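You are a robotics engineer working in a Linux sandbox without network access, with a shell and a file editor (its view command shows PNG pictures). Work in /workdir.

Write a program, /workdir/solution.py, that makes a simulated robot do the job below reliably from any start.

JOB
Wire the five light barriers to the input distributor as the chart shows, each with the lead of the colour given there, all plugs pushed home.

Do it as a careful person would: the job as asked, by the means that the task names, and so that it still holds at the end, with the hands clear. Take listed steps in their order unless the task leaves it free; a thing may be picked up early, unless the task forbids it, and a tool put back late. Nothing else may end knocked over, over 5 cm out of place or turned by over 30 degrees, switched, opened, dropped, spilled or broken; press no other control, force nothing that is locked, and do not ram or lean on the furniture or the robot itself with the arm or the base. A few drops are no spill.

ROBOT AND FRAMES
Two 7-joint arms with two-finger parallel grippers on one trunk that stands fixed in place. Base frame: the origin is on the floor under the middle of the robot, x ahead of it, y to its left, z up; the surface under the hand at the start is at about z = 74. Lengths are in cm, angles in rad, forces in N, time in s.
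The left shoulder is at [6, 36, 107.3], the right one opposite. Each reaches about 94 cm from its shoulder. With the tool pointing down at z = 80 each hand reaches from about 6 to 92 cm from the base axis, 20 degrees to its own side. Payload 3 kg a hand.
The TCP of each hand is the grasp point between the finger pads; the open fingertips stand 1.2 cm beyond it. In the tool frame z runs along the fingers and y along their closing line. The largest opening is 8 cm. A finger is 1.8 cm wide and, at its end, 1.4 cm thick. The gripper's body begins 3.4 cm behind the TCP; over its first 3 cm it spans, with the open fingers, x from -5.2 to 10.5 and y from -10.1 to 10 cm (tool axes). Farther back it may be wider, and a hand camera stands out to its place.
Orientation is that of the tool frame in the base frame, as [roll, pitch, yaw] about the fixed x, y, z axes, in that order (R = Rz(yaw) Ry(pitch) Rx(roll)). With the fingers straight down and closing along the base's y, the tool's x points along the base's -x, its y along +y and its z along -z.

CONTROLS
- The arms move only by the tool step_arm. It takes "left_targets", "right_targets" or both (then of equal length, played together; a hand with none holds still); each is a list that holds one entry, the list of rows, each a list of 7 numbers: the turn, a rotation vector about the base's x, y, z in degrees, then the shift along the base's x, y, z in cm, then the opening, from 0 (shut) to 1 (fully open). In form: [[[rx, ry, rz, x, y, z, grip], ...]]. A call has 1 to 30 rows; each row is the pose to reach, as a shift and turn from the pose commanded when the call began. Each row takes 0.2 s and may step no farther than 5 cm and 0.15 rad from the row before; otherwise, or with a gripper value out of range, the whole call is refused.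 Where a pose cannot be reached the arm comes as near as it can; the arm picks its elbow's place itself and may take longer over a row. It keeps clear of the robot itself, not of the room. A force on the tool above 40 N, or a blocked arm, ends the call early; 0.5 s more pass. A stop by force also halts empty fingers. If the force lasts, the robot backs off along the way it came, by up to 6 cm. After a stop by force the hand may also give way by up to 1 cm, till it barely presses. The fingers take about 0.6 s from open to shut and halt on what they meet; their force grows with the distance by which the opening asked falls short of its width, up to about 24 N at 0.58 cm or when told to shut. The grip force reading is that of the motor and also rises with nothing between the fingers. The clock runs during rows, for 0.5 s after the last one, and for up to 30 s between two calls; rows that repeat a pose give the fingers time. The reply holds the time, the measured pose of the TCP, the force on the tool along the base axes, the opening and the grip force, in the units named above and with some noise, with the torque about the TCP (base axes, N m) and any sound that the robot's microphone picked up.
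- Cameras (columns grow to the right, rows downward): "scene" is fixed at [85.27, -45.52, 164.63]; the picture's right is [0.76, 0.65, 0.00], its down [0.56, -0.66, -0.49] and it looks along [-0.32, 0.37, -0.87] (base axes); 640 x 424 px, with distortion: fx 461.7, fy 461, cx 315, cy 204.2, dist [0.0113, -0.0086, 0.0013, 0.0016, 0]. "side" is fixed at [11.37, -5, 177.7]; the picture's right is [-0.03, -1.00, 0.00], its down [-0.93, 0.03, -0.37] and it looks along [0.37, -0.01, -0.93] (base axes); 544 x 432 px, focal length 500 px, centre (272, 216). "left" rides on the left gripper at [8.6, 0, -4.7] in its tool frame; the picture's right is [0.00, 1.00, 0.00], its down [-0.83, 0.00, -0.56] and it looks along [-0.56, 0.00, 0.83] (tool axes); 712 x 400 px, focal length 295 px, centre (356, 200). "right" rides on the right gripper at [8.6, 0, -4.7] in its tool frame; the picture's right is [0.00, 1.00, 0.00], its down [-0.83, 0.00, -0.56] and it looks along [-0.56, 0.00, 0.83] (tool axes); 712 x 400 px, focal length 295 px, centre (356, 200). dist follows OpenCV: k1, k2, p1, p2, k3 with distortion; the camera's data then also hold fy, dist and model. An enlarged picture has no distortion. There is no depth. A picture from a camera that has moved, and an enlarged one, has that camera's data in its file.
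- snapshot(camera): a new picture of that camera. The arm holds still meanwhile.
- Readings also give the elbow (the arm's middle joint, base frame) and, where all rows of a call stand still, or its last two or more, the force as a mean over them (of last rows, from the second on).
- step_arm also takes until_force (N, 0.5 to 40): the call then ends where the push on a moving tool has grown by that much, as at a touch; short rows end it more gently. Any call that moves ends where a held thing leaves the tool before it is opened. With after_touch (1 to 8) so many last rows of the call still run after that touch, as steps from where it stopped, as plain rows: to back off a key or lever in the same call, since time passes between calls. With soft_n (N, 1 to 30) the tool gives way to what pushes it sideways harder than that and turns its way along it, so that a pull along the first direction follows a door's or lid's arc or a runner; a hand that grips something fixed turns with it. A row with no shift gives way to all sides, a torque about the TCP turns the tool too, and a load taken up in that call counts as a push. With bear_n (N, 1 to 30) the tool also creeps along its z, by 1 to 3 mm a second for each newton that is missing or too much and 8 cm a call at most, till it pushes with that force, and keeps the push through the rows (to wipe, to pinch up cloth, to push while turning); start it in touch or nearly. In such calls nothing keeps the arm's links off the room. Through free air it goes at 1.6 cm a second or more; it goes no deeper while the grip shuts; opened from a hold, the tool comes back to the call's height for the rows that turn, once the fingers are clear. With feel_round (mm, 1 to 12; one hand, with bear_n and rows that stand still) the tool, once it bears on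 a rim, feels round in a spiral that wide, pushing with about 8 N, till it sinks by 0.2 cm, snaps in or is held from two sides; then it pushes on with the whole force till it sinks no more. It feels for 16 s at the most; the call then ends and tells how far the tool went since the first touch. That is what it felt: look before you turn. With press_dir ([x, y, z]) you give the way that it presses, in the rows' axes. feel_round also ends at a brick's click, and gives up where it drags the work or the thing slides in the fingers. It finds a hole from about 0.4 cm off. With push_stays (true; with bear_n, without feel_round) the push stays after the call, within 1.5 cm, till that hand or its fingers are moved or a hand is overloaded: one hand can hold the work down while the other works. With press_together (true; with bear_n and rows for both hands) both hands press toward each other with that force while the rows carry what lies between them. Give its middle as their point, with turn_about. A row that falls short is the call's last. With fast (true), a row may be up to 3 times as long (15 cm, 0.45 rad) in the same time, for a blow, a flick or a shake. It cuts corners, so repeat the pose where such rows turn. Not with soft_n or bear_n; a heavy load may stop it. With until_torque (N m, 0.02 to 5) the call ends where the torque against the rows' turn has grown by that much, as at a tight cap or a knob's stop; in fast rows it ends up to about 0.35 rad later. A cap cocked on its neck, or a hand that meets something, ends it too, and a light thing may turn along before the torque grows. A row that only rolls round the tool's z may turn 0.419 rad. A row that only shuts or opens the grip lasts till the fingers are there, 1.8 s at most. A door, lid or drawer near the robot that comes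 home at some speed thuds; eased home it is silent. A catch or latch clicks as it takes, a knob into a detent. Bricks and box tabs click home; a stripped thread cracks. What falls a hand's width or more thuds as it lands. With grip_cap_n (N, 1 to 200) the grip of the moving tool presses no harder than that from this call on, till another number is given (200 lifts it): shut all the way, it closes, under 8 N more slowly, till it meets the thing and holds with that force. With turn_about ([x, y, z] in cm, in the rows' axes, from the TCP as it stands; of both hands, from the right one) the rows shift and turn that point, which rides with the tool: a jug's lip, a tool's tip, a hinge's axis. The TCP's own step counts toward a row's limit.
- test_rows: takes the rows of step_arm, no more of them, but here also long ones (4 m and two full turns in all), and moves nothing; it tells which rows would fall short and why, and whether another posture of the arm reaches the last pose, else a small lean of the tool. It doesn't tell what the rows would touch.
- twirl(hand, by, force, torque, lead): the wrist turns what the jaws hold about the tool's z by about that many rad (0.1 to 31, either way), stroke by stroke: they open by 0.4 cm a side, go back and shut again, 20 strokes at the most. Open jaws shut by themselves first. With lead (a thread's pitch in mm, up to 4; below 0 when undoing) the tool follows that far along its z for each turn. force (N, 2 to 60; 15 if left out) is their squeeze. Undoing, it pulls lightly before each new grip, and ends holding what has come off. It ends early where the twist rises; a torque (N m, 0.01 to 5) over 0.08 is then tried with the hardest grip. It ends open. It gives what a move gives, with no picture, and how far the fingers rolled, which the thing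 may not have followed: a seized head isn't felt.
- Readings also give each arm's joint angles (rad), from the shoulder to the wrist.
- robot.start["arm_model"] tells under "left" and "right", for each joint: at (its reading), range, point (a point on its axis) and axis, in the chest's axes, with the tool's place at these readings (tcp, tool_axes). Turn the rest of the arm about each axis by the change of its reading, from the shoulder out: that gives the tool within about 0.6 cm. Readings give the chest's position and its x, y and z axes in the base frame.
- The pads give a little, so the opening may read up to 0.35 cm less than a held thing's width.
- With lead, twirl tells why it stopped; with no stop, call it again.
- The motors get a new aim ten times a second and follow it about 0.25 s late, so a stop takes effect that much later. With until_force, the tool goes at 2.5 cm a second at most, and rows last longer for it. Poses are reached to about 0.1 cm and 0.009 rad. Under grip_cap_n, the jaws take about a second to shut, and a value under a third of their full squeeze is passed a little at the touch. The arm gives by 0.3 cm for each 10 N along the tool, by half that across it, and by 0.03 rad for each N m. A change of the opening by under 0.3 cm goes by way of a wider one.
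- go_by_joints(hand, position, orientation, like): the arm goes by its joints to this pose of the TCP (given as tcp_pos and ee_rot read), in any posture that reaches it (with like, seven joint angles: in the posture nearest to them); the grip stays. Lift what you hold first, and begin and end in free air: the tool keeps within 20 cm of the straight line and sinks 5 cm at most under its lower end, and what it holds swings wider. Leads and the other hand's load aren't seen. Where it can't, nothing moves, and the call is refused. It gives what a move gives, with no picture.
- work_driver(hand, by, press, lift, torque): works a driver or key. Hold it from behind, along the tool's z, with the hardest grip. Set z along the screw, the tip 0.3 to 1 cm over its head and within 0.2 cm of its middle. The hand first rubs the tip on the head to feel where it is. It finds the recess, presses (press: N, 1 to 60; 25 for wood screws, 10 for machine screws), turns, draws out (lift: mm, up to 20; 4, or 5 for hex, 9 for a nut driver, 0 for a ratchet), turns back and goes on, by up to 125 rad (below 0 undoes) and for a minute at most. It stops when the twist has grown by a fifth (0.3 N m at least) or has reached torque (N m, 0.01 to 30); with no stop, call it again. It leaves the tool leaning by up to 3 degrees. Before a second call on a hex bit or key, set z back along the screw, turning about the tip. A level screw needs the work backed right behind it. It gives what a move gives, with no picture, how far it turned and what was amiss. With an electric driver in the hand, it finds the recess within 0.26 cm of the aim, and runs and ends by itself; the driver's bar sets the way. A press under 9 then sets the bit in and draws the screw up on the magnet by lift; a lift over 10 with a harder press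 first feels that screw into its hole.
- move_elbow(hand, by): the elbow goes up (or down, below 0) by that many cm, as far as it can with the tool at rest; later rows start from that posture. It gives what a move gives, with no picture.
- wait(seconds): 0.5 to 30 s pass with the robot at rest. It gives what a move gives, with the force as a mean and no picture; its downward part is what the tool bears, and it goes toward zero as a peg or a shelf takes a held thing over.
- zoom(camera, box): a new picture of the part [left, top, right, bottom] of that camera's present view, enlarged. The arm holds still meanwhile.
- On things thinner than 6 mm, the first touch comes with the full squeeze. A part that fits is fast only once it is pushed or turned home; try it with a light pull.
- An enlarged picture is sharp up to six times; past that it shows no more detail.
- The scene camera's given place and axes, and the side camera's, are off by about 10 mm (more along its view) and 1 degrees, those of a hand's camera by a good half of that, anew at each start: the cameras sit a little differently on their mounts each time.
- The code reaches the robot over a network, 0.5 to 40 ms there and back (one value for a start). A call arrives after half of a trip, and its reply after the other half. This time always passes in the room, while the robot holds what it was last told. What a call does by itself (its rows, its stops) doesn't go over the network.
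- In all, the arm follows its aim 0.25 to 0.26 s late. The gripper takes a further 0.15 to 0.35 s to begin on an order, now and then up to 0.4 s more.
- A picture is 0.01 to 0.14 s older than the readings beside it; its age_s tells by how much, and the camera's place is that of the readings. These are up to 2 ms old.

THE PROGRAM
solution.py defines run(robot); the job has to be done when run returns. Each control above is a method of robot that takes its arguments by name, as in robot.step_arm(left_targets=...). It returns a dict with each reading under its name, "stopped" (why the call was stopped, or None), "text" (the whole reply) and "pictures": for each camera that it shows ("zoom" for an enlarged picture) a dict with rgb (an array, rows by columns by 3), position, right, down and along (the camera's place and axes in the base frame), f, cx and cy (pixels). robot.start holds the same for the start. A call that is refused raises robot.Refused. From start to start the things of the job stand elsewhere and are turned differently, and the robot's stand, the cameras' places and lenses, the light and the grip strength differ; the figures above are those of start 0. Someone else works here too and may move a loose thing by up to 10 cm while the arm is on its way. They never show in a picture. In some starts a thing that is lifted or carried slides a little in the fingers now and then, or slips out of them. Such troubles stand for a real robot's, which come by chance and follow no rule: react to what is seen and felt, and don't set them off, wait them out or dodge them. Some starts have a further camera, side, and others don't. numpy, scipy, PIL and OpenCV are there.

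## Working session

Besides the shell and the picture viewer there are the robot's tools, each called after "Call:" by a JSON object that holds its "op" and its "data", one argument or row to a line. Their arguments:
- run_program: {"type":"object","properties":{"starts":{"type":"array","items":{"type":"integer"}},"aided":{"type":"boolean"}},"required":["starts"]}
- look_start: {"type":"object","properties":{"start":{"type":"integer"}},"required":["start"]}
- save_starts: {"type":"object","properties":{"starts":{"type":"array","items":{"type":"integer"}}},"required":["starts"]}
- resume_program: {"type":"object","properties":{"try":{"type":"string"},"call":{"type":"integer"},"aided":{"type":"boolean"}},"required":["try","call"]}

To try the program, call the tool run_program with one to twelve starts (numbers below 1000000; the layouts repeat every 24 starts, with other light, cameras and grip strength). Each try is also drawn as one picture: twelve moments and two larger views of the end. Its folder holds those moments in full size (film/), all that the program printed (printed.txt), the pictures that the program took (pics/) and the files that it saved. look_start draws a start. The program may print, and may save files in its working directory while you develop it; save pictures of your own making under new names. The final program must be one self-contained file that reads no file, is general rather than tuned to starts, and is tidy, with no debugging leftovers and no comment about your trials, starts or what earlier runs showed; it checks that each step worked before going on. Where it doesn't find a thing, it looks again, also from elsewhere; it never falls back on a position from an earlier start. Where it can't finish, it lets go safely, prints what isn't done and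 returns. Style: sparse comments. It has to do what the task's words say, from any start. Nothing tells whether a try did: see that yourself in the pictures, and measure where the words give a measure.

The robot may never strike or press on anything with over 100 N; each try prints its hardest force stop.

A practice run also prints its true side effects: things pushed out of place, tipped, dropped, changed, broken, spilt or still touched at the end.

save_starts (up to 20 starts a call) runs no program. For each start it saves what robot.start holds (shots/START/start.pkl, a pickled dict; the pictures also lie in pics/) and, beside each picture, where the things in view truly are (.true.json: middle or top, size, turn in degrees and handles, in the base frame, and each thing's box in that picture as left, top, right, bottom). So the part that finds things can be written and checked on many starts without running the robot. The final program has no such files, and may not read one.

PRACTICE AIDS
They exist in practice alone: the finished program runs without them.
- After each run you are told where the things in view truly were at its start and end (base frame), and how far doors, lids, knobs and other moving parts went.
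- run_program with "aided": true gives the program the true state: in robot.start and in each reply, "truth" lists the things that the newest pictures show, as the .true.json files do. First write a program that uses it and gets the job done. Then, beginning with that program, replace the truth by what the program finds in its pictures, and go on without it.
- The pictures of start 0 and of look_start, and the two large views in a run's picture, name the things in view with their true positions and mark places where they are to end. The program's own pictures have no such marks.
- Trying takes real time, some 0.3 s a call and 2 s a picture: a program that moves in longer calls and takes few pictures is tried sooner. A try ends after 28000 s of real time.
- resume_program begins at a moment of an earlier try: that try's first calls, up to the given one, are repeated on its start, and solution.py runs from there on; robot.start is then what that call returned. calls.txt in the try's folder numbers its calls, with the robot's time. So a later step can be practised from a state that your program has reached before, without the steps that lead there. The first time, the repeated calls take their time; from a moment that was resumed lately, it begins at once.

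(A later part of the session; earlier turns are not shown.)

```bash
cd /workdir && sed -n 420,900p solution.py
```

```text
        return (inward > -BENCH_DEPTH) & (inward < 7) & (leftward < BENCH_LEFT) & (leftward > BENCH_RIGHT)


# ---------------------------------------------------------------- plugs

PLUG_RADIUS, PLUG_LENGTH, NOSE_LENGTH, COLLAR_END = 0.75, 6.1, 1.25, 2.45
CABLE_RADIUS, CABLE_LENGTH = 0.22, 49.0
NOSE, COLLAR, BODY, HALO = 1, 2, 3, 4
# Convex parts of a plug, each with (distance from the tip, radius) of its rings.
PLUG_PARTS = ((NOSE, ((0, 0.38), (0.15, 0.5), (1.25, 0.5))), (COLLAR, ((1.25, 0.75), (2.45, 0.75))),
              (BODY, ((2.45, 0.75), (4.9, 0.75), (5.3, 0.45))), (BODY, ((5.3, 0.45), (6.1, 0.32))))
CIRCLE = np.array([[math.cos(a), math.sin(a)] for a in np.linspace(0, 2 * math.pi, 20, endpoint=False)])


class Plug:
    def __init__(self, colour, tip, direction):
        self.colour, self.tip, self.direction = colour, np.asarray(tip, float), direction
        self.yaw = math.degrees(math.atan2(direction[1], direction[0]))
        self.side = np.array([-direction[1], direction[0], 0]) / math.hypot(direction[0], direction[1])
        self.middle = self.at(3.5)
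        self.quality = 0.0

    def at(self, distance):
        return self.tip - distance * self.direction

    def moved(self, along=0.0, aside=0.0, swing=0.0):
        """Shifted, with the tip then swung by so many cm about the middle."""
        direction = unit(3.5 * self.direction + swing * self.side)
        middle = self.middle + along * self.direction + aside * self.side
        return Plug(self.colour, middle + 3.5 * direction, direction)

    def parts(self, margin=0.0):
        (a, b, c), (x, y, _) = self.direction, self.side
        circle = CIRCLE @ np.array([self.side, [-c * y, c * x, a * y - b * x]])
        return [(kind, np.concatenate([self.at(s) + (radius + margin) * circle for s, radius in rings]))
                for kind, rings in PLUG_PARTS]

    def outline(self, margin=0.0, kinds=(NOSE, COLLAR, BODY)):
        return np.concatenate([points for kind, points in self.parts(margin) if kind in kinds])


class Socket(Plug):
    """A socket, as the plug that belongs in it lies when it is home."""

    def __init__(self, name, hand, colour, mouth, inward):
        super().__init__(colour, mouth + NOSE_LENGTH * inward, inward)
        self.name, self.hand = name, hand


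class Evidence:
    """What a view shows of the leads: the colour shares of those pixels that have the table behind them."""

    def __init__(self, view, bench, hidden=()):
        self.view = view
        height, width = view.rgb.shape[:2]
        pixels = np.dstack(np.meshgrid(np.arange(width), np.arange(height)))
        self.valid = (~view.covered_by([*hidden, *view.pads, *bench.solids])
                      & bench.carries(view.on_plane(pixels, bench.origin + 0.5 * UP, UP)))
        rgb = cv2.GaussianBlur(view.rgb.astype(np.float32), (0, 0), 0.6)
        ratio = rgb / (np.median(rgb[self.valid | (self.valid.sum() < 5000)][::7], axis=0) + 1)
        grey = cv2.resize(np.where(self.valid, ratio.mean(axis=2), 1), None, fx=0.25, fy=0.25,
                          interpolation=cv2.INTER_AREA)
        size = 1 + 2 * int(0.45 * view.f / max(view.place[2] - TABLE, 8))
        level = cv2.blur(cv2.morphologyEx(grey, cv2.MORPH_CLOSE, np.ones((size, size))), (size, size))
        ratio /= np.clip(cv2.resize(level, (width, height)), 0.6, 1.5)[..., None]
        self.shares = {colour: share * self.valid for colour, share in colour_shares(ratio).items()}
        # Unlike a thin cable, a black plug is darker than the shadows around it.
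        self.bodies = {**self.shares, 'black': self.shares['black'] * np.clip((0.82 - ratio.max(axis=2)) / 0.27, 0, 1)}


class Matcher:
    """Compares poses near that of a plug with the evidence."""

    def __init__(self, evidence, plug, reach=5.0):
        self.view = view = evidence.view
        pixels = view.project(box_corners(plug.middle, np.eye(3), (-reach, reach), (-reach, reach), (-1, 1)))
        low = np.maximum(pixels.min(axis=0), -30)
        high = np.maximum(np.minimum(pixels.max(axis=0), np.add(view.rgb.shape[1::-1], 30)), low + 10)
        self.scale = max(1.0, 16 * ((plug.middle - view.place) @ view.axes[:, 2]) / view.f)
        self.low, size = low, tuple(np.minimum((high - low) * self.scale, 700).astype(int))
        warp = np.column_stack([self.scale * np.eye(2), -self.scale * low])
        covered = np.max([evidence.shares[colour] for colour in TINTS if colour != plug.colour], axis=0)
        self.own, self.dark, self.valid = (
            cv2.warpAffine(image.astype(np.float32), warp, size)
            for image in (evidence.bodies[plug.colour], evidence.bodies['black'], evidence.valid - 0.6 * covered))
        self.gains = {NOSE: self.dark - 0.5 * self.valid, BODY: self.own - 0.5 * self.valid,
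                      COLLAR: -np.maximum(self.own, 0.4 * self.dark)}
        self.area = np.count_nonzero(self.draw(plug)) + 1

    def draw(self, plug, halo=False):
        labels = np.zeros(self.own.shape, np.uint8)
        parts = sorted(plug.parts(), key=lambda part: -np.linalg.norm(part[1][0] + part[1][-10] - 2 * self.view.place))
        if halo:
            parts = [(HALO, points) for _, points in plug.parts(0.7)] + parts
        for kind, points in parts:
            fill_hull(labels, (self.view.project(points) - self.low) * self.scale, kind)
        return labels

    def score(self, plug):
        labels = self.draw(plug)
        return sum(float(gain[labels == kind].sum()) for kind, gain in self.gains.items()) / self.area

    def fit(self, plug, step=0.4):
        values = np.zeros(3)
        for size in (step, -step / 2):
            simplex = values + size * np.vstack([np.zeros(3), np.eye(3)])
            values = minimize(lambda v: -self.score(plug.moved(*v)), values, method='Nelder-Mead',
                              options=dict(initial_simplex=simplex, xatol=0.02, fatol=0.002, maxfev=120)).x
        return self.judge(plug.moved(*values))

    def judge(self, plug):
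        """Gives the plug its quality, which is near 1 where the picture shows all its parts."""
        labels = self.draw(plug, halo=True)

        def mean(image, kind, unseen):
            part = labels == kind
            return float((image[part].sum() + 3 * unseen) / (self.valid[part].sum() + 3))

        seen = self.valid[labels == BODY].sum() / (np.count_nonzero(labels == BODY) + 1)
        plug.quality = min(1.0, 2 * seen) * (
            mean(self.own, BODY, 0) - 0.6 * mean(self.own, HALO, 0) - 0.5 * mean(self.own, COLLAR, 0)
            - 0.4 * (1 - mean(self.dark, NOSE, 0.5)))
        return plug


def gap_at(evidence, socket):
    """How far the plug in the socket stands out from home, by its collar's rear edge; None if it isn't seen there."""
    toward = unit((evidence.view.place - socket.middle) * np.abs(socket.side + UP))
    distances = np.arange(1.6, 4.9, 0.02)
    ridge = grid(socket.tip + 0.68 * toward, -socket.direction, distances, socket.side, np.linspace(-0.35, 0.35, 9))
    profile = evidence.view.sample(ridge).mean(axis=1)
    unlike_body = np.linalg.norm(profile - np.median(profile[distances > 4.1], axis=0), axis=1)
    edge = ndimage.gaussian_filter1d(unlike_body, 4, order=1)[distances < 4.0].argmin()
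    gap = abs(distances[edge] - COLLAR_END)
    plug = socket.moved(-gap)
    return gap if Matcher(evidence, plug).judge(plug).quality > 0.25 else None


def plug_patterns(yaw, reach=18):
    """What a plug at that yaw looks like from above, in the map of its own colour and in that of black."""
    ahead, left = CELL * np.mgrid[-reach:reach + 1, -reach:reach + 1]
    cos, sin, _ = heading(yaw)
    distance, aside = 3.5 - cos * ahead - sin * left, np.abs(cos * left - sin * ahead)
    outside = aside - np.interp(distance, *np.concatenate([rings for _, rings in PLUG_PARTS]).T)
    nose, collar, body, halo = (part / part.sum() for part in (
        (outside < 0) & (distance > 0) & (distance < NOSE_LENGTH),
        (outside < 0) & (distance > NOSE_LENGTH) & (distance < COLLAR_END),
        (outside < 0) & (distance > COLLAR_END) & (distance < PLUG_LENGTH),
        (outside > 0.15) & (outside < 0.75) & (distance > 0) & (distance < PLUG_LENGTH)))
    return body - 0.6 * halo - 0.5 * collar, 0.4 * nose - 0.2 * collar


PATTERN_YAWS = np.arange(0, 360, 15)
PATTERNS = np.array([plug_patterns(yaw) for yaw in PATTERN_YAWS], np.float32)


def find_plugs(evidence, bench, colour, region):
    """Plugs of that colour that lie on the bench, in the region of its map."""
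    level, size = bench.cells + PLUG_RADIUS * UP, PATTERNS.shape[-1]
    maps = np.array([evidence.view.sample(level, evidence.bodies[name]) for name in (colour, 'black')])
    maps *= evidence.view.shows(level)
    cells = np.nonzero(region & (cv2.blur(maps[0], (7, 7)) > 0.25))
    windows = sliding_window_view(np.pad(maps, [(0,), (size // 2,), (size // 2,)]), PATTERNS.shape[1:])[0]
    matches = np.zeros((*bench.shape, len(PATTERNS)), np.float32)
    matches[cells] = np.tensordot(windows[cells], PATTERNS, [(1, 2, 3)] * 2)
    match, found = matches.max(axis=2), []
    peaks = np.argwhere((match > 0.62) & (match == ndimage.maximum_filter(match, 9)))
    for peak in sorted(map(tuple, peaks), key=lambda cell: -match[cell])[:3]:
        direction = heading(bench.yaw + PATTERN_YAWS[matches[peak].argmax()])
        guess = Plug(colour, level[peak] + 3.5 * direction, direction)
        found.append(Matcher(evidence, guess).fit(guess))
    return found


# ---------------------------------------------------------------- layout

# A seated plug's cable may still be off the table this far from it.
ARCH_LENGTH = 16.0


def cheapest_paths(cost, start):
    """The cost of the way from a cell to each other cell of a map, and each cell's predecessor."""
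    nodes = np.arange(cost.size).reshape(cost.shape)
    pairs = [(nodes[:, :-1], nodes[:, 1:], 1), (nodes[:-1], nodes[1:], 1),
             (nodes[:-1, :-1], nodes[1:, 1:], 1.41), (nodes[:-1, 1:], nodes[1:, :-1], 1.41)]
    first, second = (np.concatenate([pair[k].ravel() for pair in pairs]) for k in (0, 1))
    steps = np.concatenate([np.full(pair[0].size, pair[2] * CELL / 2) for pair in pairs])
    graph = csr_matrix((steps * (cost.flat[first] + cost.flat[second]), (first, second)), (cost.size,) * 2)
    return csgraph.dijkstra(graph, directed=False, indices=nodes[start], return_predecessors=True)


class Layout:
    """Where the loose plugs and the cables lie, each part taken from its steepest view; `spoilt` are failed grasps."""

    def __init__(self, bench, views, seated, spoilt=()):
        self.bench, self.seated, self.spoilt = bench, list(seated), spoilt
        self.loose, self.unseen = [], []
        evidences = self.evidences = [Evidence(view, bench, [plug.outline(0.3) for plug in seated]) for view in views]
        level = bench.cells + 0.3 * UP
        hidden = np.array([~e.view.shows(level, 15) | (e.view.sample(level, e.valid) < 0.5) for e in evidences])
        slants = 9 * hidden + [flat_distance(level, view.place) / (view.place[2] - TABLE) + 0.01 * view.place[2]
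                               for view in views]
        flaws = slants + 4 * ndimage.uniform_filter(hidden.astype(float), (1, 19, 19))
        self.area = (bench.local(level)[..., 0] < 4) & ~hidden.all(axis=0)
        for plug in self.candidates((flaws < flaws.min(axis=0) + 0.1) & self.area, 0.42):
            self.loose.append(plug)
        for evidence, plug in itertools.product(evidences, self.loose):
            for kind, points in plug.parts(0.3):
                fill_hull(evidence.shares[plug.colour], evidence.view.project(points), 0)
                if kind != BODY:
                    fill_hull(evidence.shares['black'], evidence.view.project(points), 0)
        self.cables = {colour: np.choose(slants.argmin(axis=0), [e.view.sample(level, e.shares[colour])
                                                                 * e.view.shows(level) for e in evidences])
                       for colour in COLOURS}
        self.traces = {colour: self.trace(colour) for colour in COLOURS if self.ends(colour)}
        self.mend_black()
        self.any_cable = np.max(list(self.cables.values()), axis=0)
        self.foreign = {colour: np.max([share for other, share in self.cables.items() if other != colour], axis=0)
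                        for colour in COLOURS}
        self.room = {colour: CELL * ndimage.distance_transform_edt(self.foreign[colour] < 0.4) for colour in COLOURS}
        self.aloft = np.max([np.zeros(bench.shape)] + [self.cables[plug.colour] * (
            flat_distance(level, plug.at(PLUG_LENGTH)) < ARCH_LENGTH) for plug in seated], axis=0)

    def candidates(self, regions, quality):
        """Plugs not yet known that the views show, each in its region, with that quality or better; best first."""
        found = [plug for evidence, region in zip(self.evidences, regions) for colour in self.missing()
                 for plug in find_plugs(evidence, self.bench, colour, region)]
        for plug in sorted(found, key=lambda plug: -plug.quality):
            if (plug.quality > quality and plug.colour in self.missing()
                    and all(math.dist(plug.middle, other.middle) > (3 if other.colour == plug.colour else 1.1)
                            for other in self.loose + self.unseen)):
                yield plug

    def mend_black(self):
        """Takes the shadows beside other leads out of the black cable's map, and fills it in over the plugs' noses."""
        course, fronts, others = np.zeros((3, *self.bench.shape), np.uint8)
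        course[self.bench.index(self.traces.get('black', np.empty((0, 3))))] = 1
        others[np.max([self.cables[colour] for colour in TINTS], axis=0) > 0.3] = 1
        for plug in self.loose:
            self.bench.draw(fronts, plug.outline(kinds=(NOSE, COLLAR)), 1)
            self.bench.draw(others, plug.outline(), 1)
        near, black = ndimage.distance_transform_edt(course == 0), self.cables['black']
        apart = (black > 0.85) & (CELL * ndimage.distance_transform_edt(others == 0) > 1)
        apart = ndimage.binary_propagation(apart & (near >= 2.5), mask=black > 0.85) & (near >= 2.5)
        self.cables['black'] = np.maximum(black * (apart | (near < 2.5)), fronts * (near < 1.5))

    def unfinished(self):
        return [colour for colour in COLOURS if sum(plug.colour == colour for plug in self.seated) < 2]

    def ends(self, colour):
        return [plug for plug in self.loose + self.seated + self.unseen if plug.colour == colour]

    def missing(self):
        return [colour for colour in COLOURS if len(self.ends(colour)) < 2]

    def other_end(self, plug):
        return next((other for other in self.ends(plug.colour) if other is not plug), None)

    def trace(self, colour):
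        """The cable's course from the first of its known ends to the second, or as far as it is seen."""
        boots = [self.bench.index(plug.at(PLUG_LENGTH + 0.3)) for plug in self.ends(colour)]
        own, hidden = np.clip(1.5 * np.array([self.cables[colour], np.max(list(self.cables.values()), axis=0)]), 0, 1)
        costs, before = cheapest_paths(1 + (1 - own) * (14 - 9 * hidden), boots[0])
        if len(boots) == 2:
            path = [np.ravel_multi_index(boots[1], own.shape)]
        else:
            away = np.linalg.norm(self.bench.cells - self.bench.cells[boots[0]], axis=2)
            path = [np.argmax(3.5 * away.ravel() - costs)]
        while before[path[-1]] >= 0:
            path.append(before[path[-1]])
        return self.bench.cells.reshape(-1, 3)[path[::-1]]

    def course_from(self, plug):
        return self.traces[plug.colour][::1 if self.ends(plug.colour)[0] is plug else -1]

    def guess_missing(self):
        """Puts a stand-in for each unseen plug where a view hints at it, or else where its cable would end."""
        for plug in self.candidates(itertools.repeat(self.area), 0.3):
            self.unseen.append(plug)
            self.traces[plug.colour] = self.trace(plug.colour)
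        for colour in self.missing():
            course = self.traces.get(colour, [])
            if len(course) > 30:
                direction = unit(course[-1] - course[-20])
                rest = max(CABLE_LENGTH - np.linalg.norm(np.diff(course[::5], axis=0), axis=1).sum(), 1)
                self.traces[colour] = np.vstack([course, course[-1] + np.outer(np.arange(CELL, rest, CELL), direction)])
                self.unseen.append(Plug(colour, self.traces[colour][-1] + PLUG_LENGTH * direction + PLUG_RADIUS * UP,
                                        direction))

    def lying_over(self, colour):
        """The colours of the other leads that cross on top of this one."""
        cells = self.bench.index(self.traces[colour])
        return {other for other in self.unfinished() if other != colour
                and np.clip(self.cables[other][cells] - self.cables[colour][cells] - 0.1, 0, 1).sum() > 0.5}

    def on_a_cable(self, plug):
        """Whether another lead's cable crosses the plug, so that it may not lie level."""
        axis = plug.at(np.arange(0.6, 5.2, 0.3)[:, None])
        return any(distance_to(axis, course).min() < 0.35
                   for colour, course in self.traces.items() if colour != plug.colour)

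    def heights(self, without):
        """A map of how high the solid things stand, but for one plug."""
        heights = self.bench.heights.copy()
        for plug in self.loose + self.seated:
            if plug is not without:
                top = np.zeros_like(heights)
                for _, points in plug.parts():
                    self.bench.draw(top, points, float(points[:, 2].max() - TABLE))
                np.maximum(heights, top, out=heights)
        return heights


# ---------------------------------------------------------------- grasps

FINGER_END, FINGER_THICKNESS, FINGER_HALF_WIDTH = 1.2, 1.4, 0.9
TANGLE_COST = 10.0
OVERREACH = 13.0
SEATING_PITCHES = (0, 4, -5, -9, -13, -16)
SHOULDERS = {hand: np.array([6.0, 36.0 * SIDE[hand], 107.3]) for hand in HANDS}
# The undersides of gripper body, bracket and camera, and a finger from its pad outward (tool axes).
BODY_POINTS = np.vstack([combinations((-2.2, -0.8, 0.8, 2.2), np.linspace(-10.4, 10.4, 19), [-3.4]),
                         combinations((-3.4, 3.4), np.linspace(-10.4, 10.4, 15), [-4.5]),
                         combinations((-5.5, -4.4, 5), (-2.2, 0, 2.2), [-4.5]),
                         combinations((6.4, 7.9, 9.4, 10.8), (-2.5, -0.8, 0.8, 2.5), [-3.3])])
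FINGER_POINTS = np.vstack([combinations((-FINGER_HALF_WIDTH, 0, FINGER_HALF_WIDTH), (0, 0.7, FINGER_THICKNESS),
                                        [FINGER_END]), combinations((-1.1, 1.1), (0.5, 2.2), [-1.0])])


def arm_strain(hand, places, angles):
    """Zero for an easy pose, more as the wrist twists, infinite out of reach; also the yaw to go by."""
    wrist = places - 21 * tool_axes(angles)[..., 2] - SHOULDERS[hand]
    bearing = yaw_of(wrist)
    twist = wrap(SIDE[hand] * (angles[..., 0] - bearing) + 45) - 45
    within = (np.linalg.norm(wrist, axis=-1) < 79.2) & (twist < 124) & (twist > -195)
    strain = 0.06 * beyond(twist, 110) + 0.02 * beyond(-twist, 90)
    return np.where(within, strain, np.inf), bearing + SIDE[hand] * twist


def clearances(bench, heights, places, angles, openings):
    """How far the gripper's body and its fingers stay above what is under them."""
    axes = np.swapaxes(tool_axes(angles), 1, 2)
    finger = FINGER_POINTS + 0.5 * np.multiply.outer(openings, [0, 1, 0])[:, None]
    heights = cv2.dilate(heights, np.ones((3, 3), np.uint8))
    gaps = []
    for points in (BODY_POINTS[None], np.concatenate([finger, finger * [1, -1, 1]], axis=1)):
        points = places[:, None] + points @ axes
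        gaps.append((points[..., 2] - TABLE - heights[bench.index(points)]).min(axis=1))
    return gaps


class Grasp:
    """How a hand takes a plug, or a piece of cable: where along it, how far off square and how deep."""

    def __init__(self, hand, plug, along, skew, pitch, roll, depth, opening, cost=0.0, on_cable=False):
        self.hand, self.plug, self.along, self.opening = hand, plug, along, opening
        self.skew, self.pitch, self.roll, self.depth = skew, pitch, roll, depth
        self.cost, self.on_cable = cost, on_cable
        self.tangled = cost >= TANGLE_COST
        self.reversal = 180 if abs(skew) > 90 else 0
        self.refuge = None

    def pose(self, plug, skew, roll):
        angles = np.array([plug.yaw + skew, self.pitch, roll])
        place = plug.at(self.along) - self.depth * tool_axes(angles)[:, 2]
        return Pose(place, arm_strain(self.hand, place, angles)[1], self.pitch, roll)

    def taking_pose(self):
        return self.pose(self.plug, self.skew, self.roll)

    def short_of(self, pose, distance):
        """The pose from which the held plug has that far to go, nose first."""
        return pose.shifted(-distance * heading(pose.angles[0] + self.reversal))

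    def seating_pose(self, socket):
        """The pose at which the plug, squared by the fingers, is home."""
        return self.pose(socket, 0, 0)


def grasp_costs(layout, heights, hand, colour, points, yaws, options, radius):
    """Costs and openings for taking a round thing at these points, with options of skew, pitch, roll and depth."""
    skew, pitch, roll, depth = options.T
    angles = np.column_stack([yaws + skew, pitch, roll])
    axes = tool_axes(angles)
    places = points - depth[:, None] * axes[..., 2]
    slant = np.radians(np.abs(wrap(2 * skew) / 2))
    openings = 2 * radius / np.cos(slant) + 2 * FINGER_HALF_WIDTH * np.tan(slant) + 0.9
    body, fingers = clearances(layout.bench, heights, places, angles, openings)
    lengthwise = np.array([-1.05, -0.7, -0.35, 0, 0.35, 0.7, 1.05])[:, None, None] * heading(angles[:, 0])
    across = np.linspace(-1, 1, 25)[:, None] * (openings / 2 + FINGER_THICKNESS + 0.1)
    swept = layout.bench.index(points + lengthwise[:, None] + across[..., None] * heading(angles[:, 0] + 90))
    foreign = layout.foreign[colour][swept]
    beside = (layout.any_cable[swept] if radius == PLUG_RADIUS else foreign).max(axis=(0, 1))
    on_top = foreign[:, 11:14].min(axis=1).max(axis=0)
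    costs = (arm_strain(hand, places, angles)[0] + 2.3 * slant + 0.04 * np.abs(pitch) + 0.06 * np.abs(roll)
             + 1.5 * beyond(0.6, body) + np.where(fingers < 0.46, 5, 0.5) * beyond(beside, 0.2)
             + TANGLE_COST * (layout.aloft[swept].max(axis=(0, 1)) > 0.35))
    for pose in layout.spoilt:
        unlike = np.hypot(flat_distance(places, pose.place), 0.02 * wrap(2 * (angles[:, 0] - pose.angles[0])))
        costs += 2 * beyond(1, unlike / (1.0 if radius == PLUG_RADIUS else 3.0))
    own_side = SIDE[hand] * layout.bench.local(points)[:, 1] > -OVERREACH
    alone = (on_top < 0.4) & (heights[swept][1:-1, 6:-6].max(axis=(0, 1)) == 0)
    return np.where(own_side & alone & (body > 0.2) & (fingers > 0.02), costs, np.inf), openings


def seating_pitches(hand, socket):
    """The pitches at which the hand reaches the socket."""
    return [pitch for pitch in SEATING_PITCHES
            if arm_strain(hand, socket.middle, np.array([socket.yaw, pitch, 0]))[0] < np.inf]


def plug_grasp(layout, hand, plug, socket=None):
    """The hand's best grasp of the plug, fit for seating it if a socket is given; None if there is none."""
    if socket:
        options = combinations((3.0, 3.35, 3.7, 4.1), (0, -10, 10, -20, 20, -32, 32), seating_pitches(hand, socket)[:4],
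                               (0, -4, 4, -8, 8), (0.68, 0.82, 0.96))
    else:
        options = combinations((1.1, 1.9, 2.7, 3.5, 4.3), (0, -20, 20, -40, 40, 180, 160, -160, 140, -140),
                               (0, -12, 12, 24), (0, -6, 6), (0.68, 0.82, 0.96))
    if plug in layout.unseen or not len(options):
        return None
    along, skew, depth, heights = options[:, :1], options[:, 1], options[:, 4], layout.heights(plug)
    costs, openings = grasp_costs(layout, heights, hand, plug.colour, plug.at(along), plug.yaw, options[:, 1:],
                                  PLUG_RADIUS)
    costs += 0.7 * np.abs(along[:, 0] - 3.7) + 0.5 * (np.abs(skew) > 90) + 3.5 * (depth - 0.68)
    # Shutting, the fingers square the plug, which mustn't swing its ends into a neighbour.
    ends = plug.at(along) + np.array([along, along - PLUG_LENGTH]) * heading(plug.yaw + wrap(2 * skew) / 2)
    costs += 3 * (skew % 180 > 0) * cv2.dilate(heights, np.ones((9, 9)))[layout.bench.index(ends)].any(axis=0)
    stations = np.arange(0.1, 4.4, 0.1)
    crossed = stations[layout.foreign[plug.colour][layout.bench.index(plug.at(stations[:, None]))] > 0.5]
    costs += TANGLE_COST * (along[:, 0] > min(crossed, default=np.inf))
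    best = costs.argmin()
    return Grasp(hand, plug, *options[best], openings[best], costs[best]) if costs[best] < np.inf else None


def seated_grasp(hand, plug):
    """The grasp of a plug that stands in a socket."""
    return Grasp(hand, plug, 3.7, 0, next(iter(seating_pitches(hand, plug)), SEATING_PITCHES[-1]), 0, 0.6, 2.4)


def cable_grasp(layout, hand, plug):
    """The hand's best grasp of the plug's cable, and the cable's length up to it."""
    course = ndimage.uniform_filter1d(layout.course_from(plug), 5, axis=0, mode='nearest') + CABLE_RADIUS * UP
    lengths = np.concatenate([[0], np.cumsum(np.linalg.norm(np.diff(course, axis=0), axis=1))])
    seen = ndimage.minimum_filter1d(layout.cables[plug.colour][layout.bench.index(course)], 9) > 0.3
    spare = 14 if layout.other_end(plug) in layout.seated else 3
    usable = (lengths > 3) & (lengths < min(lengths[-1] - 2, CABLE_LENGTH - spare))
    spots = np.nonzero(seen & usable & (layout.bench.local(course)[:, 0] > 1.6 - BENCH_DEPTH))[0][::6]
    if not len(spots):
        return None
    options = combinations(spots, (0, -25, 25, -50, 50, 180, 155, -155, 130, -130), [0], [0], [1.03])
    spots = options[:, 0].astype(int)
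    yaws = yaw_of(course[np.maximum(spots - 5, 0)] - course[np.minimum(spots + 5, len(course) - 1)])
    costs, openings = grasp_costs(layout, layout.heights(None), hand, plug.colour, course[spots], yaws,
                                  options[:, 1:], CABLE_RADIUS + 0.2)
    costs += 0.06 * np.abs(lengths[spots] - 12)
    best = costs.argmin()
    if costs[best] == np.inf:
        return None
    piece = Plug(plug.colour, course[spots[best]], heading(yaws[best]))
    return Grasp(hand, piece, 0, *options[best, 1:], openings[best], costs[best], on_cable=True), lengths[spots[best]]


# ---------------------------------------------------------------- plans

# Between the middles of a straight lead's plugs.
LEAD_SPAN = 53.3


def leash_reach(length, height):
    """How far off, along the table, a cable held at that height begins to drag its plug."""
    sag = 16.0
    return length - np.sqrt(height ** 2 + 2 * sag * height) + sag * np.arccosh(1 + height / sag)


def crampedness(bench, points):
    """By how many cm a plug there is too near the devices for the gripper."""
    inward, leftward, _ = np.moveaxis(bench.local(points), -1, 0)
    return np.minimum(beyond(inward, -12.0), beyond(31.0, np.abs(leftward)))
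```

```bash
cd /workdir && sed -n 900,1340p solution.py
```

```text
def exposure(bench, points):
    """By how many cm a plug there is inside the area that plugged-in cables come to cover."""
    inward, leftward, _ = np.moveaxis(bench.local(points), -1, 0)
    return beyond(np.interp(inward, (-28, -16, -11), (12, 25, 28)), np.abs(leftward))


def taking_costs(layout, colour, points, yaws, hand):
    """How hard a plug of that colour would be for the hand to take up at these places."""
    bench = layout.bench
    inward, leftward, _ = np.moveaxis(bench.local(points), -1, 0)
    lengthwise = points + np.array([-1.5, 0, 1.7, 3.5])[:, None, None] * heading(yaws)
    room = (layout.room[colour][bench.index(lengthwise)] + np.array([0.5, 0, 0.4, 1.0])[:, None]).min(axis=0)
    costs = (crampedness(bench, points) + beyond(-inward, 24.5) + beyond(inward, -3) + beyond(np.abs(leftward), 38.0)
             + beyond(-SIDE[hand] * leftward, OVERREACH - 4)
             + (1.2 if layout.seated else 0.5) * beyond(3.2, room) + 2 * beyond(1.7, room))
    for other in layout.loose:
        if other.colour != colour:
            costs = costs + 1.5 * beyond(4.5, flat_distance(points, other.middle))
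    angles = np.column_stack([yaws, np.zeros((len(yaws), 2))])
    return costs + np.minimum(arm_strain(hand, points, angles)[0], 4)


def resting_costs(layout, colour, points, yaws, hand):
    """How bad these places are for a plug to wait until that hand seats it."""
    return taking_costs(layout, colour, points, yaws, hand) + 0.45 * exposure(layout.bench, points)


def stretch_costs(layout, colour, starts, ends):
    """How much a straight cable between these places lies on the other leads, above all on their plugs."""
    directions, lengths = unit((ends - starts) * [1, 1, 0]), flat_distance(ends, starts)[:, None]

    def along_and_aside(points):
        offsets = points - starts[:, None]
        return (offsets * directions[:, None]).sum(axis=2), np.cross(directions[:, None], offsets)[..., 2]

    costs = np.zeros(len(ends))
    for other in set(layout.traces) & set(layout.unfinished()) - {colour}:
        plugs = np.array([plug.at(2.8) for plug in layout.ends(other)])
        along, aside = along_and_aside(plugs)
        gaps = np.hypot(along - np.clip(along, 2, lengths - 2), aside)
        costs += (0.5 * beyond(3.2, gaps) + 3 * beyond(1.7, gaps)).sum(axis=1)
        along, aside = along_and_aside(layout.traces[other][::12])
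        aside = aside * (along > 0) * (along < lengths)
        crosses = (aside.min(axis=1) < 0) & (aside.max(axis=1) > 0)
        costs += crosses * (2.0 if crampedness(layout.bench, plugs).max() > 2 else 0.4)
    return costs


def laying_poses(layout, grasp, points, yaws):
    """Places and yaws of the hand that holds the plug at these points and yaws, and their costs."""
    angles = np.column_stack([yaws + grasp.reversal, np.full((len(yaws), 2), [grasp.pitch, grasp.roll])])
    places = points + (3.5 - grasp.along) * heading(yaws) - (grasp.depth + 0.1) * tool_axes(angles)[..., 2]
    strain, hand_yaws = arm_strain(grasp.hand, places, angles)
    body, fingers = clearances(layout.bench, layout.heights(grasp.plug), places, angles, np.full(len(yaws), 2.6))
    return places, hand_yaws, (np.minimum(strain, 100) + 50 * ((body < 0.5) | (fingers < 0.02))
                               + 0.004 * np.abs(hand_yaws - grasp.taking_pose().angles[0]))


def plan_laying(layout, grasp, anchor, taker):
    """The pose in which to put the held plug down so that its cable lies straight, and how bad the lead then lies."""
    bench, colour = layout.bench, grasp.plug.colour
    points = bench.world(combinations(np.arange(-27, -2), SIDE[grasp.hand] * np.arange(-8, 40, 1.5), [PLUG_RADIUS]))
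    if anchor is None:
        start = grasp.plug.at(LEAD_SPAN - 10)
    else:
        start = anchor.at(PLUG_LENGTH + 10) if anchor in layout.seated else anchor.middle
    away, distance = unit((points - start) * [1, 1, 0]), flat_distance(points, start)
    turns, starts = yaw_of(away), np.broadcast_to(start, points.shape)
    places, yaws, costs = laying_poses(layout, grasp, points, turns)
    if anchor in layout.seated:
        costs += 0.06 * beyond(38, distance) + 10 * beyond(distance, 38)
    elif anchor is not None:
        starts = points - np.minimum(distance, LEAD_SPAN)[:, None] * away
        costs += 0.25 * beyond(LEAD_SPAN, distance)
        costs += resting_costs(layout, colour, starts, turns + 180, other_hand(taker))
    costs += resting_costs(layout, colour, points, turns, taker) + stretch_costs(layout, colour, starts, points)
    best = (costs + 0.03 * flat_distance(points, grasp.plug.middle)).argmin()
    return Pose(places[best], yaws[best], grasp.pitch, grasp.roll), costs[best]


def plan_spreading(layout, grasps):
    """The poses in which both hands put a lead down straight."""
    bench, colour = layout.bench, grasps[0].plug.colour
    left, right, centre = combinations(np.arange(-26, -2), np.arange(-26, -2), np.arange(-9, 10, 1.5)).T
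    half = np.sqrt(LEAD_SPAN ** 2 - (left - right) ** 2) / 2
    ends = {hand: bench.world(np.column_stack([inward, centre + SIDE[hand] * half, np.full(len(half), PLUG_RADIUS)]))
            for hand, inward in zip(HANDS, (left, right))}
    costs, choices = stretch_costs(layout, colour, *ends.values()), []
    for grasp in grasps:
        points = ends[grasp.hand]
        turns = yaw_of(points - ends[other_hand(grasp.hand)])
        places, yaws, hand_costs = laying_poses(layout, grasp, points, turns)
        costs += hand_costs + resting_costs(layout, colour, points, turns, grasp.hand)
        choices.append((places, yaws))
    best = costs.argmin()
    return [Pose(places[best], yaws[best], grasp.pitch, grasp.roll) for grasp, (places, yaws) in zip(grasps, choices)]


def plan_sliding(layout, grasp, taker):
    """The pose to which the held plug is best slid along the table, out from among the cables."""
    plug, bench = grasp.plug, layout.bench
    bearings, lengths = combinations(range(0, 360, 20), np.arange(1.5, 12, 1.5)).T
    points = plug.middle + lengths[:, None] * heading(bearings)
    turns = np.full(len(points), plug.yaw)
    places, yaws, costs = laying_poses(layout, grasp, points, turns)
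    blocked = (layout.heights(plug)[bench.index(points + 3.5 * plug.direction)] > 0) * 50
    costs = np.maximum.accumulate((costs + blocked).reshape(18, -1), axis=1).ravel()
    arches = bench.cells[layout.aloft > 0.4]
    if len(arches):
        dragged = (distance_to(points, arches[::4]) < 1.5).reshape(18, -1).cumsum(axis=1).ravel()
        costs += 0.25 * dragged * lengths
    costs += taking_costs(layout, plug.colour, points, turns, taker)
    costs += 0.15 * beyond(lengths, 5) + 0.5 * beyond(4, lengths)
    best = costs.argmin()
    return Pose(places[best], yaws[best], grasp.pitch, grasp.roll)


Tow = collections.namedtuple('Tow', 'start end plug cost')


def plan_tow(layout, grasp, plug, length, taker):
    """Two places for the hand, between which it drags the plug into the open, and where that then lies."""
    def tethered(places):
        return anchor in layout.seated and np.linalg.norm(places - anchor.at(PLUG_LENGTH), axis=1) > slack

    bench, hand, anchor, slack = layout.bench, grasp.hand, layout.other_end(plug), CABLE_LENGTH - length - 1
    spots = combinations(np.arange(-27, -12, 1.5), SIDE[hand] * np.arange(-8, 39, 2),
                         (7 if layout.seated else 4, 9, 13, 20, 28, 36))
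    ends, heights = bench.world(spots), spots[:, 2]
    reach, distance = leash_reach(length, heights), flat_distance(ends, plug.middle)
    toward = unit((plug.middle - ends) * [1, 1, 0])
    rests = ends * [1, 1, 0] + reach[:, None] * toward + plug.middle[2] * UP
    costs = (taking_costs(layout, plug.colour, rests, yaw_of(toward), taker) + 0.03 * (distance - reach)
             + (0.08 if layout.lying_over(plug.colour) or layout.seated else 0.03) * heights
             + 0.5 * crampedness(bench, rests + 2 * toward) + arm_strain(hand, ends, 0 * ends)[0])
    if not grasp.on_cable:
        costs[(heights < 20) | (SIDE[hand] * (spots[:, 1] - bench.local(rests)[:, 1]) < 28)] = np.inf
    costs[tethered(ends) | (distance < reach + 5) | (heights ** 2 + 32 * heights > length ** 2)] = np.inf
    best = costs.argmin()
    if costs[best] == np.inf:
        return None
    way = ends[best] + np.outer(np.linspace(distance[best] - reach[best] + 2, 0, 20), toward[best])
    start = way[np.argmin(tethered(way) | (bench.local(way)[:, 0] < -BENCH_DEPTH))]
    return Tow(start, ends[best], Plug(plug.colour, rests[best] + 3.5 * toward[best], toward[best]), costs[best])


def seated_course(socket, partner):
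    """Roughly how a cable will lie from that socket to its other plug, which it may have to drag along."""
    share = np.linspace(0, 1, 30)[:, None]
    start, end = socket.at(PLUG_LENGTH), partner.at(PLUG_LENGTH)
    for slack in np.arange(-30, 30):
        tail = end + beyond(-slack, 0) * unit(start - 12 * socket.direction - end)
        handle = 10 + beyond(slack, 0)
        course = ((1 - share) ** 3 * start + 3 * (1 - share) ** 2 * share * (start - handle * socket.direction)
                  + 3 * (1 - share) * share ** 2 * (tail - handle * partner.direction) + share ** 3 * tail)
        if slack > -20 and flat_distance(course[1:], course[:-1]).sum() > CABLE_LENGTH - 2:
            break
    return course


def seating_cost(layout, grasp, socket):
    """Low for a lead that lies on top and in front, high where its cable would come to lie on other plugs."""
    plug, bench, partner = grasp.plug, layout.bench, layout.other_end(grasp.plug)
    inward = bench.local(plug.middle)[0]
    cost = 16 + 0.15 * inward - 0.3 * exposure(bench, plug.middle) + 0.3 * grasp.cost
    cost -= 2 if partner in layout.seated else 2 * beyond(-inward, 26.5)
    cost += sum(1.5 if set(layout.ends(other)) & set(layout.seated) else 4 for other in layout.lying_over(plug.colour))
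    course = seated_course(socket, partner or plug)
    way = np.linspace(plug.middle, socket.at(14), 20)
    for other in layout.loose:
        if other.colour != plug.colour:
            cost += 1.6 * beyond(5, distance_to(other.at(2.5), course[:21]))
            cost += 0.4 * beyond(4, distance_to(other.middle, way))
    drag = flat_distance(course[-1], partner.at(PLUG_LENGTH)) if partner in layout.loose else 0
    if drag > 1:
        rest = course[-1] + 3 * partner.direction
        cost += 0.25 * drag + 3 * min(drag, crampedness(bench, rest))
        cost += 1.5 * beyond(3, layout.room[plug.colour][bench.index(rest)])
    return cost


class Step:
    """One trip of a hand: it seats the plug that it takes, lays or slides it to a pose, or tows the other end."""

    def __init__(self, cost, grasp, socket=None, pose=None, tow=None):
        self.cost, self.grasp, self.socket, self.pose, self.tow = cost, grasp, socket, pose, tow
        kind = 'seat' if socket else 'lay' if pose else 'pull' if grasp.on_cable else 'spread'
        self.key = (grasp.plug.colour, grasp.hand, kind)


def share_out(layout, sockets):
    """The hand that is to seat each loose plug."""
    takers = {}
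    for colour in layout.unfinished():
        plugs = sorted((plug for plug in layout.ends(colour) if plug not in layout.seated),
                       key=lambda plug: -plug.middle[1])
        hands = [hand for hand in HANDS if sockets[colour][hand] not in layout.seated]
        if len(plugs) == 1 and len(hands) == 2:
            hands = [layout.bench.hand_for(plugs[0].middle)]
        takers.update(zip(plugs, hands))
    return takers


def freeing_steps(layout, plug, taker):
    """Steps that bring a plug to where it can be taken: by itself, by the lead's other plug or by the cable."""
    partner, over = layout.other_end(plug), layout.lying_over(plug.colour)
    cost = 2 + 2 * len(over) + (0 if crampedness(layout.bench, plug.middle) > 1 else 16 if over else 4)
    grasps = [grasp for hand in HANDS if (grasp := plug_grasp(layout, hand, plug))]
    grasp = min(grasps, key=lambda grasp: grasp.cost + 3 * (grasp.hand != taker), default=None)
    if grasp and grasp.tangled:
        yield Step(cost + 0.5 * grasp.cost, grasp, pose=plan_sliding(layout, grasp, taker))
    elif grasp:
        pose, badness = plan_laying(layout, grasp, partner, taker)
        yield Step(cost + 0.5 * grasp.cost + 0.3 * badness, grasp, pose=pose)
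    cost += 6 * bool(layout.seated)
    grasp = partner in layout.loose and plug_grasp(layout, other_hand(taker), partner)
    tow = grasp and not grasp.tangled and plan_tow(layout, grasp, plug, LEAD_SPAN + 4.2 - grasp.along, taker)
    if tow:
        yield Step(cost + 1 + 0.5 * grasp.cost + 0.3 * tow.cost, grasp, tow=tow)
    for puller in HANDS:
        grasp, length = cable_grasp(layout, puller, plug) or (None, None)
        tow = grasp and not grasp.tangled and plan_tow(layout, grasp, plug, length + PLUG_LENGTH - 3.5, taker)
        if tow:
            yield Step(cost + 5 + 0.5 * grasp.cost + 0.3 * tow.cost, grasp, tow=tow)


def unplugging_steps(layout, plug):
    """Steps that, as a last resort, take a plugged-in lead off the plug that it covers."""
    for socket in layout.seated:
        gap = distance_to(plug.at(3), layout.course_from(socket)[:int(ARCH_LENGTH / CELL)])
        if gap < 3.5 and socket.colour != plug.colour:
            grasp = seated_grasp(socket.hand, socket)
            pose, badness = plan_laying(layout, grasp, layout.other_end(socket), socket.hand)
            yield Step(20 + gap + 0.3 * badness + 16 * (crampedness(layout.bench, plug.middle) <= 1), grasp, pose=pose)


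def tidying_steps(layout, grasp):
    """A pull at the plug that gets its lead out of the way of the cables to come, if that is worth it."""
    plug, partner = grasp.plug, layout.other_end(grasp.plug)
    now = sum(resting_costs(layout, end.colour, end.middle[None], np.array([end.yaw]), hand)[0]
              for end, hand in ((plug, grasp.hand), (partner, other_hand(grasp.hand))))
    now += stretch_costs(layout, plug.colour, partner.middle[None], plug.middle[None])[0]
    pose, badness = plan_laying(layout, grasp, partner, grasp.hand)
    gain = now - badness - 0.3 * grasp.cost
    if gain > 1.5:
        yield Step(max(4 - 0.5 * gain, 1) + 2.5 * len(layout.lying_over(plug.colour)), grasp, pose=pose)


def possible_steps(layout, sockets, handled):
    """The steps that could come next; `sockets[colour][hand]` is where that hand has a plug to put."""
    takers = share_out(layout, sockets)
    grasps = {plug: plug_grasp(layout, hand, plug, sockets[plug.colour][hand]) for plug, hand in takers.items()}
    ready = [plug for plug, grasp in grasps.items() if grasp and not grasp.tangled]
    for plug, hand in takers.items():
        partner, socket = layout.other_end(plug), sockets[plug.colour][hand]
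        failures = sum(flat_distance(plug.middle, pose.place) < 3 for pose in layout.spoilt)
        doubtful = layout.on_a_cable(plug) or failures > 1
        if plug in ready:
            cost = seating_cost(layout, grasps[plug], socket) + 8 * doubtful
            yield Step(cost + 10 * (partner in takers and partner not in ready), grasps[plug], socket)
            if partner in ready and not layout.seated and plug.colour not in handled:
                yield from tidying_steps(layout, grasps[plug])
        if plug not in ready or doubtful:
            yield from freeing_steps(layout, plug, hand)
            yield from unplugging_steps(layout, plug)


# ---------------------------------------------------------------- arms

class Mishap(Exception):
    """A step didn't work."""


class ArmModel:
    """Foretells the postures of an arm, which follows its tool with the least motion of its joints."""

    def __init__(self, hand, start):
        self.side, self.chest = SIDE[hand], np.array(start['chest position'])
        self.at, self.limits, self.points, self.axes, self.tcp = (
            np.array(start['arm_model'][hand][name]) for name in ('at', 'range', 'point', 'axis', 'tcp'))

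    def elbow_and_jacobian(self, joints):
        turned, shift, lines = np.eye(3), self.chest, []
        turns = Rotation.from_rotvec(self.axes * (joints - self.at)[:, None]).as_matrix()
        for point, axis, rotation in zip(self.points, self.axes, turns):
            lines.append((turned @ point + shift, turned @ axis))
            turned, shift = turned @ rotation, shift + turned @ (point - rotation @ point)
        points, axes = np.swapaxes(lines, 0, 1)
        return points[3], np.vstack([np.cross(axes, turned @ self.tcp + shift - points).T, axes.T])

    def excess(self, joints, poses, bench):
        """By how many cm at most the elbow leaves the room between trunk and walls, or a joint its range."""
        worst = -np.inf
        for here, there in zip(poses, poses[1:] + poses[-1:]):
            elbow, jacobian = self.elbow_and_jacobian(joints)
            inward, leftward, _ = bench.local(elbow)
            outward = min(self.side * leftward - 38.5, max(self.side * elbow[1] - 39, inward + 52))
            overturn = np.max([self.limits[:, 0] - joints, joints - self.limits[:, 1]])
            worst = max(worst, outward, 12 - self.side * elbow[1], 30 * overturn, 8 * (abs(joints[2]) - 0.8))
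            turning = Rotation.from_matrix(there.axes @ here.axes.T).as_rotvec()
            joints = joints + np.linalg.pinv(jacobian) @ [*(there.place - here.place), *turning]
        return worst

    def better_posture(self, joints, poses, bench):
        """The posture from which to set out along the poses; None if the present one will do."""
        if self.excess(joints, poses, bench) < 0:
            return None
        choices = [(max(self.excess(joints, poses, bench), 0) - 0.5, None)]
        for sign in (-1, 1):
            posture = joints
            for count in range(1, 19):
                swivel = np.linalg.svd(self.elbow_and_jacobian(posture)[1])[2][-1]
                posture = posture + 0.08 * sign * np.sign(swivel[2] - swivel[0]) * swivel
                if count % 3 == 0:
                    choices.append((max(self.excess(posture, poses, bench), -2.5) + 0.05 * count, posture))
        return min(choices, key=lambda choice: choice[0])[1]


class Arms:
    """Moves the hands to poses in the base frame and takes calibrated pictures."""

    def __init__(self, robot):
        self.robot = robot
        self.reply = robot.start
        self.grip = {hand: min(1.0, robot.start[hand + '_grip_width'] / MAX_OPENING) for hand in HANDS}
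        self.yaws = dict.fromkeys(HANDS, 0.0)
        self.mounts = {hand: np.zeros(6) for hand in HANDS}
        self.models = {hand: ArmModel(hand, robot.start) for hand in HANDS}
        self.sounds = set()
        self.bench = None

    def pose(self, hand):
        axes = Rotation.from_euler('xyz', self.reply[hand + '_ee_rot']).as_matrix()
        yaw, pitch, roll = Rotation.from_matrix(axes @ FINGERS_DOWN).as_euler('ZYX', degrees=True)
        return Pose(self.reply[hand + '_tcp_pos'], self.yaws[hand] + wrap(yaw - self.yaws[hand]), pitch, roll)

    def opening(self, hand):
        return self.reply[hand + '_grip_width']

    def listen(self, reply):
        for line in reply['text'].splitlines():
            if line.startswith('heard'):
                self.sounds.update(re.findall('[a-z]+', line))
        return reply

    def send(self, rows, **options):
        self.reply = self.listen(self.robot.step_arm(**{hand + '_targets': [rows[hand]] for hand in rows}, **options))
        self.yaws = {hand: self.pose(hand).angles[0] for hand in HANDS}
        return self.reply['stopped']

    def tuck_in(self, hand, poses):
        """Swivels the elbow beforehand if it would swing out toward the walls along these poses."""
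        if self.bench is None or poses[0].place[2] < TABLE + 9:
            return
        posture = self.models[hand].better_posture(np.array(self.reply[hand + '_joint angles']), poses, self.bench)
        if posture is not None:
            with contextlib.suppress(self.robot.Refused):
                self.reply = self.listen(self.robot.go_by_joints(
                    hand=hand, position=self.reply[hand + '_tcp_pos'], orientation=self.reply[hand + '_ee_rot'],
                    like=posture.tolist()))

    def waypoints(self, hand, goals, step):
        poses = [self.pose(hand)]
        for goal in goals:
            last = poses[-1]
            count = math.ceil(max(1, math.dist(goal.place, last.place) / step,
                                  np.linalg.norm(goal.angles - last.angles) / 7.2))
            poses += [last.toward(goal, part) for part in np.arange(1, count + 1) / count]
        return poses

    def move_both(self, paths, step=4.0, rest=0, **options):
        """Takes each hand through its list of poses, both in the same time; returns why they stopped, if they did."""
        for hand, goals in paths.items():
            self.tuck_in(hand, self.waypoints(hand, goals, 5.0))
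        plans = {hand: self.waypoints(hand, goals, step) for hand, goals in paths.items()}
        count = max(map(len, plans.values()))
        for hand, poses in plans.items():
            plans[hand] = [poses[int(at)].toward(poses[math.ceil(at)], at % 1)
                           for at in np.linspace(0, len(poses) - 1, count)] + poses[-1:] * rest
        for first in range(0, count + rest - 1, 22):
            rows = {hand: [[*Rotation.from_matrix(pose.axes @ poses[first].axes.T).as_rotvec(degrees=True).tolist(),
                            *(pose.place - poses[first].place).tolist(), self.grip[hand]]
                           for pose in poses[first + 1:first + 23]] for hand, poses in plans.items()}
            if self.send(rows, **options):
                break
        return self.reply['stopped']

    def move(self, hand, *goals, **options):
        return self.move_both({hand: goals}, **options)

    def miss(self, hand, goal):
        """How far the hand is from a pose, a degree counting as 0.1 cm."""
        pose = self.pose(hand)
        return max(math.dist(pose.place, goal.place), 0.1 * np.abs(pose.angles - goal.angles).max())

    def reach(self, hand, *goals, within=1.0, **options):
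        """Moves, and corrects what is left of the way; raises Mishap if the hand doesn't get there."""
        stopped = self.move(hand, *goals, **options)
        for _ in range(3):
            if stopped or self.miss(hand, goals[-1]) < within:
                break
            stopped = self.move(hand, goals[-1])
        if stopped or self.miss(hand, goals[-1]) > within + 0.3:
            raise Mishap(stopped or f'the {hand} hand fell short')

    def set_opening(self, hand, opening):
        self.grip[hand] = opening / MAX_OPENING
        self.stay(hand, 1)

    def open_slowly(self, hand, opening, **options):
        grips = np.linspace(self.grip[hand], opening / MAX_OPENING, 7)[1:].tolist()
        self.grip[hand] = grips[-1]
        self.send({hand: [[0, 0, 0, 0, 0, 0, grip] for grip in grips]}, **options)

    def stay(self, hand, rows, **options):
        return self.send({hand: [[0, 0, 0, 0, 0, 0, self.grip[hand]]] * rows}, **options)

    def look(self, hand):
        pose, inner = self.pose(hand), self.opening(hand) / 2 - 0.15
        pads = [box_corners(pose.place, pose.axes, (-1.2, 1.2), (side * inner, side * (inner + 2)), (-2, 1.45))
                for side in (-1, 1)]
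        return View(self.listen(self.robot.snapshot(camera=hand))['pictures'][hand], self.mounts[hand], pads)

    def look_closely(self, hand, view, points):
        """An enlarged picture of the part of `view` that holds the points."""
        height, width = view.rgb.shape[:2]
        uv = view.project(np.reshape(points, (-1, 3)))
        size = np.array([width, height]) * np.clip((np.ptp(uv, axis=0) / [width, height]).max(), 1 / 6, 1)
        corner = np.clip((uv.min(0) + uv.max(0) - size) / 2, 0, [width, height] - size)
        box = [int(v) for v in (*corner, *(corner + size))]
        return View(self.robot.zoom(camera=hand, box=box)['pictures']['zoom'], self.mounts[hand])


def viewing_pose(point, distance, *angles):
    """The hand's pose, at these angles, from which its camera sees the point at that distance."""
    gaze = np.array([-math.sin(math.radians(CAMERA_TILT + 4)), 0, math.cos(math.radians(CAMERA_TILT + 4))])
    return Pose(point - tool_axes(angles) @ (CAMERA_PLACE + distance * gaze), *angles)


# ---------------------------------------------------------------- the job
```

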